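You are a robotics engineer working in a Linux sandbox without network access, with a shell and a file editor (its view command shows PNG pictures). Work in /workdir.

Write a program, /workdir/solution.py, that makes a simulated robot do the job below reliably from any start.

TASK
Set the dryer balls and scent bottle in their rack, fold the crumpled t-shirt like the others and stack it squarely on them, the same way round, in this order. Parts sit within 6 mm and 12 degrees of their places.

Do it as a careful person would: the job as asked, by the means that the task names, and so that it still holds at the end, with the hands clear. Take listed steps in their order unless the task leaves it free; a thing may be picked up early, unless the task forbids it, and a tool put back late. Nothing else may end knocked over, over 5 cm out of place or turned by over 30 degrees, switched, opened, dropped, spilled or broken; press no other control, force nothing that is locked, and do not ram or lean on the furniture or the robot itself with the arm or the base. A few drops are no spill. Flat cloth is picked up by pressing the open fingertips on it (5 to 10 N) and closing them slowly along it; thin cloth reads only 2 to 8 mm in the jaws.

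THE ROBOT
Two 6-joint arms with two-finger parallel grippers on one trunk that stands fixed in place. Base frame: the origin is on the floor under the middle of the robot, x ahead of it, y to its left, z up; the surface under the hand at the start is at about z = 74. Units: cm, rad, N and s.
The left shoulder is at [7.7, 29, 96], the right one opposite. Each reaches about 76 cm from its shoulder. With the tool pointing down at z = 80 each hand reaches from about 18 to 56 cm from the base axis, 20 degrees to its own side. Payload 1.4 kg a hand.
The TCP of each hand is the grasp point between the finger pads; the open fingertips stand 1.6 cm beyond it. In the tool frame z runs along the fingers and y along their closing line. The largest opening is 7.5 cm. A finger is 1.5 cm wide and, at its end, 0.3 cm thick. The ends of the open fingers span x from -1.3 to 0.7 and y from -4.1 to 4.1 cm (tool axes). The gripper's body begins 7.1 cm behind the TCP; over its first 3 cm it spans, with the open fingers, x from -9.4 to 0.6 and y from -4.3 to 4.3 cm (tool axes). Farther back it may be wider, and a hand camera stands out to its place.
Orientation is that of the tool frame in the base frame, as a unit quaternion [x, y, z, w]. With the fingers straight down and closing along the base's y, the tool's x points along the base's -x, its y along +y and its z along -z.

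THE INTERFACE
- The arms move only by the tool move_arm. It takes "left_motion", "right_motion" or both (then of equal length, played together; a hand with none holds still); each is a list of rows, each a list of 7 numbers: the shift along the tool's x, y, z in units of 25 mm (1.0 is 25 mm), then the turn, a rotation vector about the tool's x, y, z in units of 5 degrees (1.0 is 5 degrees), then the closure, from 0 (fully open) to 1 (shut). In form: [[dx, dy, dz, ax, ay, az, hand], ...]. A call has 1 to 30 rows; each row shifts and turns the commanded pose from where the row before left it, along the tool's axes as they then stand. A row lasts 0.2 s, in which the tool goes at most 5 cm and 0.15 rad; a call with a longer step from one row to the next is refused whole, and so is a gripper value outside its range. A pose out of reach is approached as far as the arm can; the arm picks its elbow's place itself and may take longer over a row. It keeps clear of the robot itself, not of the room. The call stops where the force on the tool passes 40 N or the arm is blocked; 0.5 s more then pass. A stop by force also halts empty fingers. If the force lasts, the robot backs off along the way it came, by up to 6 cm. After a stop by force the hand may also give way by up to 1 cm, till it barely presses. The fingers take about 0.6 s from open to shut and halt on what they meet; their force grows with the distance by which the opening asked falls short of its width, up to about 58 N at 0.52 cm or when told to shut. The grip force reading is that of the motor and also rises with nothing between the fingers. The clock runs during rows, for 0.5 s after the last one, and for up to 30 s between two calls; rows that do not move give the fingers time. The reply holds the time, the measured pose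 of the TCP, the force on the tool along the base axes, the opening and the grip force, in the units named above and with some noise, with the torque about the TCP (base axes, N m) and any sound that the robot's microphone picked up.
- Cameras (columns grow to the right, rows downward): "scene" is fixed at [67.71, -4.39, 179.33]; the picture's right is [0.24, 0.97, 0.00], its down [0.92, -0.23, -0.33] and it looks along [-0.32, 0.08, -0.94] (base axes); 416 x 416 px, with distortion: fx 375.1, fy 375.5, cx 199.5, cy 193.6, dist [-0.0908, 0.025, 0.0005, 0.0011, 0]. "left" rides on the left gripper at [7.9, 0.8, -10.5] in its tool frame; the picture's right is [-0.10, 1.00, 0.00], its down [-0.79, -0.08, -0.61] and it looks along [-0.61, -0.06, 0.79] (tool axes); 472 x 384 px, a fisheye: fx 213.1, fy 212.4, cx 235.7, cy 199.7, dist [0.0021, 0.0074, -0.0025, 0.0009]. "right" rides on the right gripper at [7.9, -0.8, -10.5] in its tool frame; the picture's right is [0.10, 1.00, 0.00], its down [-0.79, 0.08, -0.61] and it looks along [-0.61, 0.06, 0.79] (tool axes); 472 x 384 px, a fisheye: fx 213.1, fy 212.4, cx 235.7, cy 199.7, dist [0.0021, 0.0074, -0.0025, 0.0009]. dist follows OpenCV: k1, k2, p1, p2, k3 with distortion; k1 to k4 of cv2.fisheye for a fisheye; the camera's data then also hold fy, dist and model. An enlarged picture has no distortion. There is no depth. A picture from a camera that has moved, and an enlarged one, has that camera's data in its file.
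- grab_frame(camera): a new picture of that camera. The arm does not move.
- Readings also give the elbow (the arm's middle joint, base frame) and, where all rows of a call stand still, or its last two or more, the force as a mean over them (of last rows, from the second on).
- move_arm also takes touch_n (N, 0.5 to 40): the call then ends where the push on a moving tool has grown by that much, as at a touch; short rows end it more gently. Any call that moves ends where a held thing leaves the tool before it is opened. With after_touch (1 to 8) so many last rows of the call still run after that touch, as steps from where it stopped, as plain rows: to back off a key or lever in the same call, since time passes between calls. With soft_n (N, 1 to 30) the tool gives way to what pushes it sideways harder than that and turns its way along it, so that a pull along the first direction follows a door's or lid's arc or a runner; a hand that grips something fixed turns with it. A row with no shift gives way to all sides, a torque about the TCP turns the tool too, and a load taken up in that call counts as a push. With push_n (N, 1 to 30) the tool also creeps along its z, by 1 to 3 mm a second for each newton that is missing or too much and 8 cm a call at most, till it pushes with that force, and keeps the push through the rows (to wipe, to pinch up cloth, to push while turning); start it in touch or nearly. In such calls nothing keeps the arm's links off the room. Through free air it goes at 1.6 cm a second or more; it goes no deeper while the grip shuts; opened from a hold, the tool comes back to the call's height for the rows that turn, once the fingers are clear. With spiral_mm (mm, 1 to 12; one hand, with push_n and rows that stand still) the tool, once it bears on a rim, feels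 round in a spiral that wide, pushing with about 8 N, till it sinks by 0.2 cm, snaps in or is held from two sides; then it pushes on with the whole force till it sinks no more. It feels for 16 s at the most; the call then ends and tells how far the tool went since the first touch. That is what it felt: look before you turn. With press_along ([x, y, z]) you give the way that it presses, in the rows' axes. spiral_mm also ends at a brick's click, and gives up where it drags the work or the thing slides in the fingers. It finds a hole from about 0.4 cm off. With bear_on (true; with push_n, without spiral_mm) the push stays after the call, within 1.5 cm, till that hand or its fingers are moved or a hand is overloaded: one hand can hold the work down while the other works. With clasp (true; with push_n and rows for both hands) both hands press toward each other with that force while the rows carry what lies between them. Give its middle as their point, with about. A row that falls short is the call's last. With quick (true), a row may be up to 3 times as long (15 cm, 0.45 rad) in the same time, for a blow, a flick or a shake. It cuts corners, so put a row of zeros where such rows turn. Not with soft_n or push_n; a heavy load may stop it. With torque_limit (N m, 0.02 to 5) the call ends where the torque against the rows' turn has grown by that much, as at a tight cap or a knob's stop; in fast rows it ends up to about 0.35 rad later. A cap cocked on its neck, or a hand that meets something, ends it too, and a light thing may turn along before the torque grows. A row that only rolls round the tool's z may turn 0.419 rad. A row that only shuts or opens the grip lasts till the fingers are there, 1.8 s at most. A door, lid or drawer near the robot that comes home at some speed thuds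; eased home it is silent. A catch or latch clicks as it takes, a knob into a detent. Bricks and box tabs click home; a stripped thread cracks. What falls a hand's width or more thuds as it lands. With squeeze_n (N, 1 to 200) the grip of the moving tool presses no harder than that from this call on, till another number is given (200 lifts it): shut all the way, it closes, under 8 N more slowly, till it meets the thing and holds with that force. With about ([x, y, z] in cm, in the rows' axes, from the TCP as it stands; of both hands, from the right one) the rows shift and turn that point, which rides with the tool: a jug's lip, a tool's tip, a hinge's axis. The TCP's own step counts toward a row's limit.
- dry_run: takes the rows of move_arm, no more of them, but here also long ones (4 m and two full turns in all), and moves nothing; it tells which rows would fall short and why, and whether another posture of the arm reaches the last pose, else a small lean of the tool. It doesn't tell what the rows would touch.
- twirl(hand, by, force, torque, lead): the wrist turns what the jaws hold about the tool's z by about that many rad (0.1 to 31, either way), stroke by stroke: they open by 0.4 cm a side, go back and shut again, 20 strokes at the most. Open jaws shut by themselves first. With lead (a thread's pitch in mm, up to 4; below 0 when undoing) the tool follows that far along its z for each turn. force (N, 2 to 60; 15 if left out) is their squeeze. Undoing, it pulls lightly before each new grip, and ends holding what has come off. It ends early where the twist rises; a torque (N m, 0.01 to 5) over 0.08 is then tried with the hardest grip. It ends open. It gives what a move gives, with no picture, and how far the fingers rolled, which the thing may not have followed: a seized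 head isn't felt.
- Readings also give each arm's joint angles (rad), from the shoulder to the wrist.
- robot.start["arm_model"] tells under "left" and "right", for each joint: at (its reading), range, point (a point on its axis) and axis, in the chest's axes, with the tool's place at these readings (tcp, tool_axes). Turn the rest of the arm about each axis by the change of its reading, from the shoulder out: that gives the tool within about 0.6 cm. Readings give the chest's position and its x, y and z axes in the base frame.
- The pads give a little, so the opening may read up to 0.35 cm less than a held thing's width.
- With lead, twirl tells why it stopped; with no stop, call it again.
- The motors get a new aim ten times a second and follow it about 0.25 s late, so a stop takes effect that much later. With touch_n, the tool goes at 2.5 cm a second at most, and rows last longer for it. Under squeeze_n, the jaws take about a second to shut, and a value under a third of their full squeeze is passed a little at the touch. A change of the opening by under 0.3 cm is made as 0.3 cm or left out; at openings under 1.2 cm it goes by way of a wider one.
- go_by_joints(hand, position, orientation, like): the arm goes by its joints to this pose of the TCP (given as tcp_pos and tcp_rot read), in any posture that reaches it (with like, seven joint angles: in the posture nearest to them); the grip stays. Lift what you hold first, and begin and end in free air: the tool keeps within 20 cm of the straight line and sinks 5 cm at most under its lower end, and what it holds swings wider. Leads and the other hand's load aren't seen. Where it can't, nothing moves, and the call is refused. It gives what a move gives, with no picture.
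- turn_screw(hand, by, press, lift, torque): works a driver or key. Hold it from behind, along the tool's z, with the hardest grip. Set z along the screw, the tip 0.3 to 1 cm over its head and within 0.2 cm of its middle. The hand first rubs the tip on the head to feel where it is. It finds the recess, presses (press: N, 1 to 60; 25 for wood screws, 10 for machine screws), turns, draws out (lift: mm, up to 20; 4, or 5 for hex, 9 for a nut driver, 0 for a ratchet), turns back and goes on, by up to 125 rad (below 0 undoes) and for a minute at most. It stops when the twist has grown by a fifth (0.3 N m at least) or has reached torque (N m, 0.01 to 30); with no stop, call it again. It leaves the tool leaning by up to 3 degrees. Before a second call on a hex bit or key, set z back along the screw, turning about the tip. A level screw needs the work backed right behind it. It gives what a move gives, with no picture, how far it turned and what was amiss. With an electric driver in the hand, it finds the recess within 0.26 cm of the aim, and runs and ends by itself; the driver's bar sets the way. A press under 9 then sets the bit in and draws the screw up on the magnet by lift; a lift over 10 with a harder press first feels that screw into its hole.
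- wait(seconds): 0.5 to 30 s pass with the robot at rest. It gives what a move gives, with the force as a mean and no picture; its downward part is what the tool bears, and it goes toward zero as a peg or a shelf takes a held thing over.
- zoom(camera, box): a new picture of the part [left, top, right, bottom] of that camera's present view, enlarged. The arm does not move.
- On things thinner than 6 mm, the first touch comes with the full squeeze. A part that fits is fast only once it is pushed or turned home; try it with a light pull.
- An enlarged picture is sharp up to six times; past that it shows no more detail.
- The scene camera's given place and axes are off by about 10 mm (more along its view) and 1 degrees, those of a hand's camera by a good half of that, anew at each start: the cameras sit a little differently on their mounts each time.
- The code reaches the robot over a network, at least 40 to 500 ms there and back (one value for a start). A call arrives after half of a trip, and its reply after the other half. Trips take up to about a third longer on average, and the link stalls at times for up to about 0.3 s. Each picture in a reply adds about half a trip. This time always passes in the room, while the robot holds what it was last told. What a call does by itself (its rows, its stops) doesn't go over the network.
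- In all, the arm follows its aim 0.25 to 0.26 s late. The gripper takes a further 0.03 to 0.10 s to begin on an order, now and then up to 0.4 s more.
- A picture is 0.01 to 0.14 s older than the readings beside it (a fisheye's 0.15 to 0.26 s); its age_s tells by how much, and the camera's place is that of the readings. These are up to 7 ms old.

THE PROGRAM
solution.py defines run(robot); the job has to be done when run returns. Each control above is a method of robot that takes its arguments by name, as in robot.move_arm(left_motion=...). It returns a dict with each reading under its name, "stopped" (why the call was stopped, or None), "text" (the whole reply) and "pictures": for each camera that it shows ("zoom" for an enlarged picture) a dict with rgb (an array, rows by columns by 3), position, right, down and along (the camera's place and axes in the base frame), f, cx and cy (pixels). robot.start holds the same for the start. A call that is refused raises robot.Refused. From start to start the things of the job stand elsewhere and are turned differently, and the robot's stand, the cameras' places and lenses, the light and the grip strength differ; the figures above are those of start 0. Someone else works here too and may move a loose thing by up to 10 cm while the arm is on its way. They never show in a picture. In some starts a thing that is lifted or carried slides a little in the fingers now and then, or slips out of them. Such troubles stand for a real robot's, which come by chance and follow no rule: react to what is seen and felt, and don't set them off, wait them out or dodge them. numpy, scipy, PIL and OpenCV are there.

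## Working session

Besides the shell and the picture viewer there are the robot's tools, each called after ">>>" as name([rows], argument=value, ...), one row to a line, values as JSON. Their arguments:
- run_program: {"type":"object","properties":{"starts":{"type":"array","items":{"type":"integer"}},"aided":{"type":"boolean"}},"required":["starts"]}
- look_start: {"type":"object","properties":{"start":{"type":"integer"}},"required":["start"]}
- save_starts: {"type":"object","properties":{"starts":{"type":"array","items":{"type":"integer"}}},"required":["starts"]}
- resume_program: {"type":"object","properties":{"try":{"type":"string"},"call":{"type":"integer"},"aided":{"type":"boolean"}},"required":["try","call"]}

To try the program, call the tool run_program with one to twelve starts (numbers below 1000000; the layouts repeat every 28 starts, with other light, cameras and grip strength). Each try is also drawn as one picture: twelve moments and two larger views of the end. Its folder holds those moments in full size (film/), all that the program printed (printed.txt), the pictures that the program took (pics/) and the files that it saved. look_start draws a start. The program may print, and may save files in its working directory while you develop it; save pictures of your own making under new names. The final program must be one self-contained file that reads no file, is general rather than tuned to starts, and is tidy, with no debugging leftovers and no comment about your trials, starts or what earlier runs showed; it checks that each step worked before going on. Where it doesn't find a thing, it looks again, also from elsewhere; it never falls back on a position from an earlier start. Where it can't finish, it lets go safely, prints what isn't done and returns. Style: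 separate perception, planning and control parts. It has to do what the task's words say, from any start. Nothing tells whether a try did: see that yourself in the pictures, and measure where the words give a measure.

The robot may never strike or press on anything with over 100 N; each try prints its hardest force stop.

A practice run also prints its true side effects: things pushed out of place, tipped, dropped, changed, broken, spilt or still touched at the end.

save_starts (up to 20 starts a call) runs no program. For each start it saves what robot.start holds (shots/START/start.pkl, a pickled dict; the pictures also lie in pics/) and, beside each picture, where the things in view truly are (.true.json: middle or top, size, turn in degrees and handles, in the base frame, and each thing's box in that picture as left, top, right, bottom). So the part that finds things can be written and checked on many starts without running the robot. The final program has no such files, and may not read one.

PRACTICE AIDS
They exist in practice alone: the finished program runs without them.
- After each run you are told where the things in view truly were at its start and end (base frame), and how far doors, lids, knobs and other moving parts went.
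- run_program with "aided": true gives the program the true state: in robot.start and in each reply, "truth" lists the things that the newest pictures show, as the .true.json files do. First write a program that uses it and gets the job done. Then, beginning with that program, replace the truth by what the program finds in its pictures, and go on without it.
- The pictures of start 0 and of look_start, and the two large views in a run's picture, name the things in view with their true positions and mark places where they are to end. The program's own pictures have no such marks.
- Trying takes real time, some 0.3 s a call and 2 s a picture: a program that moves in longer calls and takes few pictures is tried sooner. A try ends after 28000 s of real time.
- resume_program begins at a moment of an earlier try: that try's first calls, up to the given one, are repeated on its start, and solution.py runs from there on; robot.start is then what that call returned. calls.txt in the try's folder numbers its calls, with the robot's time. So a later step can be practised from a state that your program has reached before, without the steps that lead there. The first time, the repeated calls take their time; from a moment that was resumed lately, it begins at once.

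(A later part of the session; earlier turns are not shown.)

```bash
cd /workdir; wc -l src/*.py; cat src/g_job.py
```

```text
   227 src/a_head.py
   467 src/b_see.py
   319 src/b_see_cloth.py
    43 src/c_eyes.py
   262 src/d_plan.py
   336 src/e_plan_cloth.py
   173 src/f_control.py
   597 src/g_job.py
   540 src/h_fold.py
    17 src/z_run.py
  2981 total
# ----------------------------------------------------------------------------------------------
# The job
# ----------------------------------------------------------------------------------------------

HOVER = 7.0
BALL_FORCE, BOTTLE_FORCE = 20.0, 50.0


class Workplace:
    """The robot, and what is known about the things on its table."""

    def __init__(self, robot):
        self.arms = Arms(robot)
        self.eyes = Eyes(robot, self.arms)
        self.table = self.rack = self.bottle = self.pile = None
        self.balls, self.filled, self.bottle_seated = [], np.zeros(len(SEATS), bool), False
        self.bottle_axis, self.bottle_handled = UP, False
        self.cloth, self.false_bottles, self.false_balls = np.zeros((0, 2)), [], []

    def window(self):
        """Middle and half size of the table's top."""
        near, far, right, left = self.table
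        return np.array([near + far, right + left]) / 2, np.array([far - near, left - right]) / 2 + 2

    def views(self):
        """Views of the table: first from the scene camera, then from the hands, from one place after the other."""
        self.arms.park()
        yield self.eyes.scene()
        middle = min(self.window()[0][0], 50.0)
        for y in (25.0, 0.0, -25.0, -50.0):
            yield self.eyes.zoom(np.array([middle, y]), 32.0)
        for hand, sides in (("right", (-50.0, -15.0, -70.0)), ("left", (10.0, 40.0))):
            for y in sides:
                self.arms.travel({hand: lookout(hand, (middle, max(y, self.table.left - 108.0), TABLE_Z), 25.0)})
                yield self.eyes.hand(hand)
            self.arms.park()

    def find_table_and_rack(self):
        """Finds both, and tunes the scene camera to the left arm by a close look at the rack."""
        self.arms.park()
        self.table = find_table(self.eyes.scene())
        for view in self.views():
            rack, match = find_rack(view, *self.window(), range(0, 360, 3), 0.3)
            view = self.eyes.zoom(rack.origin, 20.0)
            rack, match = find_rack(view, rack.origin, 8.0, range(0, 360, 2))
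            log('rack', rack.origin, rack.heading, match)  #D
            if match < 0.28:
                continue
            middle, turn, _ = fit_edges(view, rack_edges(view, rack, filled_seats(view, rack)), at(rack.origin, RACK_Z),
                                        (0.8, 0.8, 2.0, 0.01, 0.01, 0.03), 0.3)
            rack = Frame(rack.origin, rack.heading + angle_of(turn[:, 0]))
            self.arms.park(["right"])
            self.arms.travel({"left": lookout("left", at(rack.origin, RACK_Z))})
            view = self.eyes.hand("left")
            close, _ = find_rack(view, rack.origin, 6.0, rack.heading + np.arange(-8, 9, 2))
            guesses = [Frame(origin, rack.heading) for origin in (close.origin, rack.origin)]
            seen, turn, match = max((fit_rack(view, guess, filled_seats(view, guess), (0.0, 0.0)) for guess in guesses), key=last)
            way = (seen - view.tool.pos) @ turn
            log('rack close', view.tool.pos + way, '%.2f' % match, 'scene', middle, tr('rack', view.tool.pos + way))  #D
            if match > 0.5:
                self.rack = Frame(view.tool.pos + way, rack.heading)
                self.eyes.offset += at(self.rack.origin, RACK_Z) - middle
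                self.arms.park()
                self.table = find_table(self.eyes.scene())
                return
        raise Trouble("the rack was not found")

    def look_at_rack(self):
        """Finds the rack anew, with the arms out of the way. Gives the view."""
        self.arms.park()
        view = self.eyes.zoom(self.rack.origin, 27.0)
        self.rack, _ = find_rack(view, self.rack.origin, 13.0, self.rack.heading + np.arange(-60, 61, 1.5))
        self.filled = filled_seats(view, self.rack)
        return view

    def look_at_socket(self):
        """How much it looks like the bottle standing at its socket and like it lying near, and its cap's offset or None."""
        scene = self.look_at_rack()
        socket = at(self.rack.world(SOCKET), RACK_Z - SOCKET_DEPTH)
        close = self.eyes.zoom(socket, 11.0)
        standing, lying = (max(map(first, sightings), default=0.0) for sightings in
                           (upright_bottles(close, socket, 2.5, floor=socket[2]), fallen_bottles(close, socket, 9.0, RACK_Z)))
        log('   cap offset', cap_offset(scene, self.rack, self.filled), '%.2f %.2f' % (standing, lying), tb())  #D
        return standing, lying, cap_offset(scene, self.rack, self.filled)

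    def look_for_balls(self):
        self.balls = []
        for view in self.views():
            if not self.balls:
                plan = Plan(view, *self.window(), TABLE_Z + 2, 0.5)
                self.cloth = plan.xy[::3, ::3][cloth_mask(plan)[::3, ::3]] if not view.fisheye else self.cloth
            known = [*at(np.reshape(self.balls, (-1, 2)), BALL_Z), *at(self.rack.world(SEATS[self.filled]), SEATED_BALL_Z)]
            self.balls += [ball for ball in find_balls(view, self.table, *self.window())
                           if all(view.miss(at(ball, BALL_Z), other) > (4.5 if view.fisheye else 3.3) for other in known)
                           and sum(length(ball - other) < 2.0 for other in self.false_balls) < 3]
            if len(self.balls) + self.filled.sum() >= len(SEATS):
                return

    def look_for_bottle(self):
        def free(xy):
            clear = on_table(self.table, xy, -1.0) & (xy[..., 1] < self.table.left - 2) & (self.rack.distance(xy, RACK_SIZE) > 0.5)
            for ball in self.balls:
                clear &= length(xy - ball) > 3.0
            return clear

        self.bottle = None
        for view in self.views():
            found = []
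            for foot, _ in find_bottle(view, *self.window(), free):
                found += upright_bottles(view if view.fisheye else self.eyes.zoom(foot, 8.0), foot, 3.0, free)
            for foot, axis, _ in find_fallen_bottle(view, *self.window()) * self.bottle_handled:
                middle = foot + BOTTLE_HEIGHT / 2 * axis
                if on_table(self.table, middle[:2], -1.0):
                    floor = RACK_Z if self.rack.distance(middle, RACK_SIZE) < 0 else TABLE_Z
                    found += fallen_bottles(view if view.fisheye else self.eyes.zoom(middle, 9.0), middle, 7.0, floor)
            found = [(score - 0.2 * sum(length(foot - other) < 2.0 for other in self.false_bottles), foot, up) for score, foot, up in found]
            log('bottle candidates', [(round(m, 2), p[:2].round().tolist(), u[2]) for m, p, u in sorted(found, key=first)[::-1][:3]])  #D
            if found and max(found, key=first)[0] > 0.72:
                _, self.bottle, self.bottle_axis = max(found, key=first)
                return

    def look_at_pile(self, distance=20.0):
        """Finds the pile from above, in the readings of the right arm. Gives whether it is there."""
        self.arms.park(["left"])
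        self.arms.travel({"right": lookout("right", at(self.pile.origin, PILE_Z), distance)})
        view = self.eyes.hand("right")
        pile, likeness = find_duck(view, self.pile.origin, 14.0, PILE_Z)
        if likeness < 0.6:
            return False
        for _ in range(2):
            middle, turn, match = fit_pile(view, pile, (0.0, 0.0), (1.5, 1.5, 1.0, 0.07, 0.07, 0.1))
            pile = Frame(middle, pile.heading + angle_of(turn[:, 0]))
        self.pile = Frame(view.tool.pos + (middle - view.tool.pos) @ turn, pile.heading)
        log('pile', self.pile.origin, '%.1f match %.2f %.2f' % (self.pile.heading, likeness, match), tp(self.pile))  #D
        return match > 0.7

    def overlook_pile(self):
        """The right hand's view of the pile from high above."""
        self.arms.travel({"right": overlook("right", at(self.pile.origin, PILE_Z))})
        return self.eyes.hand("right")

    def find_pile(self):
        for view in self.views():
            middle, half = self.window()
            self.pile, likeness = find_duck(view, middle - (0.0, 15.0), half + (0.0, 15.0), PILE_Z)
            if likeness > 0.7 and self.look_at_pile():
                return
        raise Trouble("the pile of folded shirts was not found")

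    def look_at_shirt(self):
        """The shirt's silhouette, with the arms out of the way."""
        best = None
        for view in self.views():
            shirt = find_shirt(view, *self.window(), self.pile)
            if shirt and not view.fisheye:
                reach = length(shirt.rim - shirt.centre).max() + 3.0
                shirt = find_shirt(self.eyes.zoom(shirt.centre, reach), shirt.centre, reach + 3.0, self.pile)
            if shirt and shirt.whole:
                return shirt
            best = max(best, shirt, key=lambda found: found.area if found else 0.0)
        if best is None:
            raise Trouble("the shirt was not found")
        return best

    def obstacles(self, but=None):
        """All that stands on the table, but for the thing at one place."""
        top = np.moveaxis(np.mgrid[-5.6:5.7:1.6, -11.2:11.3:1.6], 0, -1)
        things = [posts(self.balls, BALL_Z + BALL_RADIUS, BALL_RADIUS),
                  posts(self.rack.world(SEATS[self.filled]), SEATED_BALL_Z + BALL_RADIUS, BALL_RADIUS)]
        if self.bottle is not None:
            height = self.bottle[2] + max(BOTTLE_HEIGHT * self.bottle_axis[2], BOTTLE_RADIUS) + 0.5
            line = self.bottle[:2] + np.outer((0.0, 3.0, 6.0), self.bottle_axis[:2])
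            things += [posts(line, height, BOTTLE_RADIUS + 0.6)] * (but is not self.bottle)
        things = np.vstack(things)
        if but is not None:
            things = things[length(things[:, :2] - but[:2]) > 1.0]
        if self.pile is not None:
            things = np.vstack([things, posts(self.pile.world(spaced(FOLDED_OUTLINE, 1.6)[0] * 0.9), PILE_Z, 1.0)])
        return np.vstack([things, posts(self.rack.world(top), RACK_Z - 0.8, 1.0), self.heap()])

    def heap(self):
        """The crumpled shirt as obstacles."""
        return posts(self.cloth, TABLE_Z + 3.5, 0.6)


class Racking:
    """Sets the balls and the bottle in the rack."""

    def __init__(self, place):
        self.place, self.arms, self.eyes = place, place.arms, place.eyes
        self.tilts, self.residuals, self.failed, self.drawn = {}, [], [], 0
        self.held_foot, self.held_up, self.bottle_on_rack = None, None, False

    def run(self):
        """Gives what is left undone."""
        place, failures = self.place, {"ball": 0, "bottle": 0}
        for _ in range(14):
            place.look_at_rack()
            place.look_for_balls()
            if not self.bottle_on_rack and failures["bottle"] < 5:
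                place.look_for_bottle()
            log('survey', np.array(place.table), 'balls', len(place.balls), place.filled * 1, place.bottle)  #D
            steps = [("ball", seat, SEATS[seat]) for seat in np.flatnonzero(~place.filled)] * (failures["ball"] < 9)
            steps += [("bottle", None, SOCKET)] * (place.bottle is not None and not place.bottle_seated and failures["bottle"] < 5)
            steps = [step for step in steps if place.balls or step[0] == "bottle"]
            if not steps:
                break
            steps.sort(key=lambda step: (failures[step[0]] // 2, step[0] == "ball", -stretch("left", place.rack.world(step[2]))))
            for kind, seat, _ in steps:
                try:
                    if kind == "bottle" and place.bottle_axis[2] < 0.5:
                        self.stand_bottle_up()
                        break
                    if kind == "bottle":
                        self.seat_bottle()
                    elif place.balls and not self.seat_ball(seat):
                        break
                except Trouble as trouble:
                    print(f"Racking a {kind}: {trouble}.")
                    failures[kind] += 1
                    self.put_down_all()
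                    break
        if self.residuals:
            self.eyes.offset[:2] += np.median(self.residuals, axis=0)
        self.residuals, place.cloth = [], np.zeros((0, 2))
        empty = int((~place.filled).sum())
        place.balls = [ball for ball in place.balls if on_table(place.table, ball)][:empty]
        return [f"{empty} of the balls not in the rack"] * (empty > 0) + ["the bottle not in the rack"] * (not place.bottle_seated)

    def mend(self):
        """Looks whether all is still in the rack, and puts back what is not. Gives what is left undone."""
        place = self.place
        for _ in range(2):
            standing, _, offset = place.look_at_socket()
            seated = place.bottle_seated and standing > 0.7 and (offset is None or length(offset) < 1.2)
            if seated and place.filled.all():
                return []
        place.bottle_seated = self.bottle_on_rack = seated
        return self.run()

    def put_down_all(self):
        """Sets down whatever a hand still holds, on a free spot or else where it is."""
        arms = self.arms
        for hand in SIDE:
            try:
                if arms.closure[hand] == 1 and arms.opening(hand) > 1.0:
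                    self.set_aside(hand)
                elif arms.closure[hand] > 0:
                    arms.shift({hand: (0, 0, max(0.0, SAFE_Z - arms.aim[hand].pos[2]))})
                    arms.set_opening([hand], FULL_OPENING)
            except Trouble as trouble:
                print(f"Putting a thing down: {trouble}.")
                arms.let_go_gently()
                arms.closure[hand] = 0.0

    def set_aside(self, hand):
        """Sets the held ball or bottle down where both hands reach it. Gives that spot."""
        obstacles, options = self.place.obstacles(), []
        for spot in relay_spots(self.place.table, obstacles)[::3]:
            if self.arms.opening(hand) > 3.5:
                grip = best_grip(hand, at(spot, BALL_Z + 0.3), BALL_HOLD, 6.4, obstacles)
            else:
                grip = best_grip(hand, at(spot, TABLE_Z + BOTTLE_WAIST), BOTTLE_HOLD, 4.0, obstacles, [self.tilts[hand]])
            options += [(grip.score - 0.01 * len(options), grip.pose, spot)] if grip else []
        if not options:
            raise Trouble("there is no free spot on the table")
        _, pose, spot = max(options, key=first)
        self.set_down(hand, pose)
        return spot

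    def set_down(self, hand, pose):
        self.arms.travel({hand: raised(pose, 3.0)})
        self.arms.settle({hand: pose.pos + (0, 0, 3.0)}, 0.6, 1)
        self.arms.shift({hand: (0, 0, -3.4 if self.arms.opening(hand) > 3.5 else -4.6)}, 1.0)
        self.let_go(hand)

    def let_go(self, hand):
        self.arms.set_opening([hand], self.arms.opening(hand) + 0.7)
        self.arms.set_opening([hand], min(self.arms.opening(hand) + 1.2, 6.4))
< truncated lines 292-359 >
...ed.pop()

    def draw_out(self, hand, index, grip):
        """Slides a ball away from the shirt. Were it lifted there, cloth caught with it would come along."""
        place, self.drawn = self.place, self.drawn + 1
        way = way_out(hand, grip.pose, place.table, place.obstacles(place.balls[index]))
        self.take_ball(hand, index, grip, SHALLOW_BALL_HOLD, 6.8)
        log('   draw out', way, self.arms.opening(hand))  #D
        self.arms.shift({hand: way}, 1.5)
        self.arms.shift({hand: -0.6 * UP}, 1.0)
        self.let_go(hand)

    def seat_ball(self, seat):
        """Gives whether a ball went into the seat; if not, one was moved to make it easier."""
        place, arms = self.place, self.arms
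        hand, index, grip = self.choose_ball()
        log('   heap room %.1f' % clearance(grip.pose, FULL_OPENING, place.heap()))  #D
        if self.drawn < 3 and clearance(grip.pose, FULL_OPENING, place.heap()) < 0.9:
            self.draw_out(hand, index, grip)
            return False
        if hand == "right":
            self.take_ball(hand, index, grip)
            spot = self.set_aside(hand)
            place.balls.append(spot)
            hand, index = "left", -1
            grip = best_grip(hand, at(spot, BALL_Z), BALL_HOLD, FULL_OPENING, place.obstacles(spot))
        put = best_grip(hand, at(place.rack.world(SEATS[seat]), SEATED_BALL_Z + 0.3), BALL_HOLD, 6.4, place.obstacles())
        if put is None or grip is None:
            raise Trouble("the seat is out of reach")
        self.take_ball(hand, index, grip)
        arms.travel({hand: raised(put.pose, 5.5)})
        self.check_hold(hand, 2 * BALL_RADIUS - 0.25)
        view, hole, turn = self.sight_hole(hand, SEATS[seat])
        way = (hole - view.tool.pos - view.tool.rot @ BALL_HOLD) @ turn
        target = view.tool.pos + way + (SEATED_BALL_Z - RACK_Z + 0.3) * UP
        arms.shift({hand: target + (0, 0, 2.5) - arms.pose(hand).pos})
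        arms.settle({hand: target}, 0.4, 2, (1, 1, 0))
        arms.shift({hand: target - arms.pose(hand).pos}, 1.5)
        if arms.load(hand) < 3.0:
            arms.settle({hand: target + 0.4 * UP}, 0.6, 1, (0, 0, 1))
        log('   seat', seat, 'tilt', put.tilt, 'score %.1f' % put.score, 'err', arms.pose(hand).pos - target, 'vs plan', target - put.pose.pos)  #D
        self.check_hold(hand, 2 * BALL_RADIUS - 0.25)
        self.let_go(hand)
        place.filled[seat] = True
        return True

    # The bottle

    def take_bottle(self, hand, grip):
        place, arms = self.place, self.arms
        self.failed.append(grip.pose)
        arms.park([OTHER[hand]])
        arms.travel({hand: raised(grip.pose, HOVER)})
        view = self.eyes.hand(hand)
        guesses = [foot for foot, _ in find_bottle(view, place.bottle, 4.0)[:2]] + [place.bottle]
        foot, up, match = max((fit_bottle(view, guess, 0.7) for guess in guesses), key=last)
        log('bottle', hand, place.bottle, 'tilt', grip.tilt, 'score %.1f' % grip.score, 'seen', foot - place.bottle, '%.2f' % match, tr('bottle', foot))  #D
        if match < 0.65:
            place.false_bottles.append(place.bottle)
            self.bottle_on_rack = False
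            raise Trouble("the bottle is not where it was")
        self.tilts[hand] = grip.tilt
        self.grasp_bottle(hand, foot, up)
        self.failed.pop()

    def stand_bottle_up(self):
        """Takes the fallen bottle across its body, turns the hand by a right angle and sets the bottle on its foot."""
        place, arms = self.place, self.arms
        foot, axis, obstacles = place.bottle, place.bottle_axis, place.obstacles(place.bottle)
        plans = [(righting_grips(hand, foot + FALLEN_WAIST * axis, axis, spot, obstacles, self.failed), hand)
                 for spot in relay_spots(place.table, obstacles)[::6] for hand in SIDE]
        plans = [(*plan, hand) for plan, hand in plans if plan]
        if not plans:
            raise Trouble("the fallen bottle is out of reach")
        _, take, put, hand = max(plans, key=first)
        self.failed.append(take.pose)
        arms.park([OTHER[hand]])
        arms.travel({hand: raised(take.pose, HOVER)})
        view = self.eyes.hand(hand)
        guesses = find_fallen_bottle(view, foot + BOTTLE_HEIGHT / 2 * axis, 7.0, foot[2] - BOTTLE_RADIUS)[:2] + [(foot, axis, None)]
        foot, axis, match = max((fit_bottle(view, guess, 0.6, way, 0.12) for guess, way, _ in guesses), key=last)
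        log('fallen', hand, place.bottle, place.bottle_axis, 'tilt', take.tilt, 'score %.1f' % take.score, 'seen', foot - place.bottle, axis, '%.2f' % match, tr('bottle', foot + 3.2 * axis))  #D
        if match < 0.55 or axis @ place.bottle_axis < 0.9:
            place.false_bottles.append(place.bottle)
            raise Trouble("the fallen bottle is not where it was")
        self.tilts[hand] = put.tilt
        self.grasp_bottle(hand, foot, axis, FALLEN_WAIST, FALLEN_HOLD, 0.45)
        self.set_down(hand, put.pose)

    def grasp_bottle(self, hand, foot, up, waist=BOTTLE_WAIST, hold=BOTTLE_HOLD, least_match=0.6):
        """Comes down on the bottle in two steps, looking at it after each, and shuts."""
        place, arms = self.place, self.arms
        place.bottle, place.bottle_axis, place.bottle_handled, self.bottle_on_rack = None, UP, True, False
        arms.plan_opening([hand], 6.0 if up[2] > 0.5 else 5.0)
        for height in (4.5, 0.0):
            target = foot + waist * up + height * UP - arms.pose(hand).rot @ hold
            arms.shift({hand: target - arms.pose(hand).pos}, 2.0)
            arms.settle({hand: target}, 0.35, 2)
            foot, up, match = fit_bottle(self.eyes.hand(hand), foot, 0.5, up)
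            if match < .8: log('   again', foot + waist * up + height * UP - arms.pose(hand).rot @ hold - arms.pose(hand).pos, '%.2f' % match)  #D
            if match < least_match:
                raise Trouble("the bottle has gone")
        tool = arms.pose(hand)
        arms.shut([hand], BOTTLE_FORCE)
        self.check_hold(hand, 2 * BOTTLE_RADIUS - 0.1)
        self.held_foot, self.held_up = (foot - tool.pos) @ tool.rot * (1, 0, 1), up @ tool.rot * (1, 0, 1)
        self.held_up /= length(self.held_up)

    def way_to_socket(self, in_air=False):
        """The true way from the held bottle's foot to the socket's mouth, and the bottle's axis; it may have slid."""
        self.check_hold("left", 2 * BOTTLE_RADIUS - 0.1)
        view, hole, turn = self.sight_hole("left", SOCKET)
        tool = view.tool
        foot, up = tool.pos + tool.rot @ self.held_foot, tool.rot @ self.held_up
        fits = [fit_bottle(view, foot, spread, up, sway) for spread, sway in ((0.3, 0.04), (0.6, 0.15))]
        slid = last(fits[1]) > last(fits[0]) + 0.1
        if last(fits[int(slid)]) > 0.6:
            foot, up, _ = fits[int(slid)]
        log('   way', (hole - foot) @ turn, 'slid', (foot - view.tool.pos) @ view.tool.rot - self.held_foot, 'up', up @ turn, '%.2f %.2f' % (fits[0][2], fits[1][2]), tb())  #D
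        if in_air and slid:
            self.held_foot, self.held_up = (foot - tool.pos) @ tool.rot, up @ tool.rot
        return (hole - foot) @ turn, up @ turn

    def camera_side(self):
        return -at(unit(yaw_and_lean(self.arms.aim["left"].rot)[0]), 0.0)

    def slanted(self, up, slant, most=22.0):
        """The hand's pose that turns the held bottle about its foot, till it leans to the camera by the angle slant."""
        aim, back = self.arms.aim["left"], self.camera_side()
        turn = turn_about(np.cross(UP, back) * math.radians(np.clip(slant - math.degrees(math.asin(up @ back)), -most, most)))
        foot = aim.pos + aim.rot @ self.held_foot
        return Pose(foot + turn @ (aim.pos - foot), turn @ aim.rot)

    def right_bottle(self, up, slant):
        """Sets the bottle upright in its socket, pressing it down; it leans hardly more than by the slant it came with."""
        arms, back = self.arms, self.camera_side()
        slack = (arms.aim["left"].pos - arms.pose("left").pos) @ back
        pose = shifted(self.slanted(up, 0, slant + 3.0), -0.6 * slack * back - 0.8 * UP * (arms.load("left") < 8.0))
        log('   right', reachable("left", pose, 0.03), 'slack %.1f' % slack)  #D
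        arms.move({"left": [pose]}, 1.0)

    def seat_bottle(self):
        """Takes the bottle to its socket, by way of a better spot on the table if the hand would have to lean much."""
        place, arms = self.place, self.arms
        socket, obstacles = at(place.rack.world(SOCKET), RACK_Z - SOCKET_DEPTH), place.obstacles(place.bottle)
        direct = bottle_grips("left", place.bottle, socket, obstacles, self.failed, BOTTLE_SLANTS)
        alone = best_grip("left", socket + BOTTLE_WAIST * UP, BOTTLE_HOLD, 4.0, obstacles, np.add(TILTS, BOTTLE_SLANTS[0]))
        if alone is None:
            raise Trouble("the bottle's socket is out of reach")
        if direct is None or direct[0] < alone.score - 0.1:
            relays = []
            for spot in at(relay_spots(place.table, obstacles)[::5], TABLE_Z):
                onward = bottle_grips("left", spot, socket, obstacles, self.failed, BOTTLE_SLANTS)
                for hand in SIDE:
                    there = bottle_grips(hand, place.bottle, spot, obstacles, self.failed)
                    if there and onward:
                        relays.append((min(there[0], onward[0]), hand, there, onward, spot))
                if relays and max(relays, key=first)[0] > alone.score - 0.1:
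                    break
            if relays and (direct is None or max(relays, key=first)[0] > direct[0] + 0.2):
                _, hand, (_, take, put), direct, spot = max(relays, key=first)
                self.take_bottle(hand, take)
                self.set_down(hand, put.pose)
                place.bottle = spot
        if direct is None:
            raise Trouble("the bottle is out of reach")
        _, take, put = direct
        slant = put.tilt - take.tilt
        self.take_bottle("left", take)
        arms.travel({"left": raised(put.pose, SOCKET_DEPTH + 4.0)})
        log('   socket tilt', put.tilt, slant, 'score %.1f' % put.score, 'foot', self.held_foot)  #D
        self.insert_bottle(slant)
        for tries in range(4):
            self.let_go("left")
            foot, up = self.inspect_socket(0.7 + 0.2 * tries)
            if place.bottle_seated or not self.bottle_on_rack or tries == 3:
                break
            arms.move({"left": [Pose(arms.aim["left"].pos, put.pose.rot)]})
            self.grasp_bottle("left", foot, up)
            way, up = self.way_to_socket()
            if tries == 1 or length(way[:2]) > 1.2:
                self.insert_bottle(slant)
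            else:
                self.right_bottle(up, slant)
        if not place.bottle_seated:
            raise Trouble("the bottle does not stand in its socket")

    def inspect_socket(self, leeway):
        """Tells from above whether the bottle stands right in its socket, wrong, or not there. Gives its foot and axis."""
        place = self.place
        view, hole, turn = self.sight_hole("left", SOCKET)
        fits = [fit_bottle(view, hole - depth * turn[:, 2], spread, turn[:, 2], sway)
                for depth, spread, sway in ((SOCKET_DEPTH, 0.15, 0.05), (0.8, 0.4, 0.2))]
        foot, up, match = fits[int(last(fits[1]) > last(fits[0]) + 0.12)]
        top = (foot + BOTTLE_HEIGHT * up - hole) @ turn
        log('   socket: top', top, up @ turn, '%.2f %.2f' % (fits[0][2], fits[1][2]), tb())  #D
        pose, askew = self.arms.aim["left"], length(top[:2])
        standing, lying, offset = place.look_at_socket()
        from_hand = match > 0.55 and top[2] > 4.5 and (standing > min(lying, 0.72) or match > 0.88)
        from_above = standing > 0.82 and offset is not None
        self.bottle_on_rack = from_hand or from_above
        if match > 0.65 and askew < leeway:
            place.bottle_seated = self.bottle_on_rack and top[2] < BOTTLE_HEIGHT - 0.5 and (offset is None or length(offset) < 0.95)
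        else:
            place.bottle_seated = from_above and length(offset) < 0.65 and (match < 0.8 or askew < 1.4)
        place.bottle = at(place.rack.world(SOCKET), RACK_Z - SOCKET_DEPTH) if self.bottle_on_rack else None
        if place.bottle_seated or not self.bottle_on_rack:
            return foot, up
        self.arms.travel({"left": pose})
        if offset is None or askew > leeway or top[2] > BOTTLE_HEIGHT - 0.5:
            return foot, up
        view, hole, turn = self.sight_hole("left", SOCKET)
        up = at(offset, (CAP_FOOT + BOTTLE_HEIGHT) / 2)
        return fit_bottle(view, hole - SOCKET_DEPTH * turn[:, 2], 0.2, turn @ up / length(up))[:2]

    def lift_bottle(self):
        """Lifts the bottle clear of the rack. The arm first gives up its pull, which would drag the rack along."""
        arms = self.arms
        rise = RACK_Z + BOTTLE_WAIST + 4.0 - arms.aim["left"].pos[2]
        if rise > 2.0:
            arms.shift({"left": at(0.75 * (arms.pose("left").pos - arms.aim["left"].pos), 0.5)}, 1.0)
        arms.shift({"left": max(0.0, rise) * UP})

    def insert_bottle(self, slant):
        """Dips the low edge of the slanted bottle into the socket and draws it down the wall, which centres it."""
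        arms, back = self.arms, self.camera_side()
        for short, aside in ((0.8, 0.0), (0.6, 0.0), (1.1, 0.3), (0.5, -0.3)):
            self.lift_bottle()
            way, up = self.way_to_socket(in_air=True)
            arms.move({"left": [shifted(self.slanted(up, slant), way + 2.6 * UP - 0.8 * back)]}, 1.5)
            mouth = self.way_to_socket(in_air=True)[0] + arms.pose("left").pos
            arms.settle({"left": mouth + 1.1 * UP - short * back + aside * np.cross(UP, back)}, 0.15, 4, (1, 1, 0.6))
            arms.shift({"left": (mouth[2] - 0.6 - arms.pose("left").pos[2]) * UP}, 0.5)
            touch = arms.pose("left").pos[2]
            log('   down', arms.pose("left").pos - mouth, arms.reading['left_ft_force'])  #D
            for _ in range(7):
                moved = arms.pose("left").pos - mouth
                if touch - arms.pose("left").pos[2] > 0.85 or moved[2] < -1.5 or moved @ back > 0.7:
                    break
                arms.shift({"left": 0.7 * back + np.interp(arms.load("left"), (3.0, 5.0, 8.0), (-0.45, -0.2, 0.25)) * UP}, 0.35)
            log('   swept', _, arms.pose("left").pos - mouth, arms.reading['left_ft_force'])  #D
            way, up = self.way_to_socket()
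            drop, depth = touch - arms.pose("left").pos[2], mouth[2] - arms.pose("left").pos[2]
            seen_inside = way @ back > 0.1 and way[2] > 0.3 and np.average((way[2], depth, drop + 0.3), weights=(1, 1, 2)) > 0.65
            if seen_inside or (drop > 0.75 and depth > 0.75 and way @ back > -0.5 and length(way[:2]) < 1.9):
                self.right_bottle(up, slant)
                return
        self.lift_bottle()
        raise Trouble("the bottle does not go into its socket")
```

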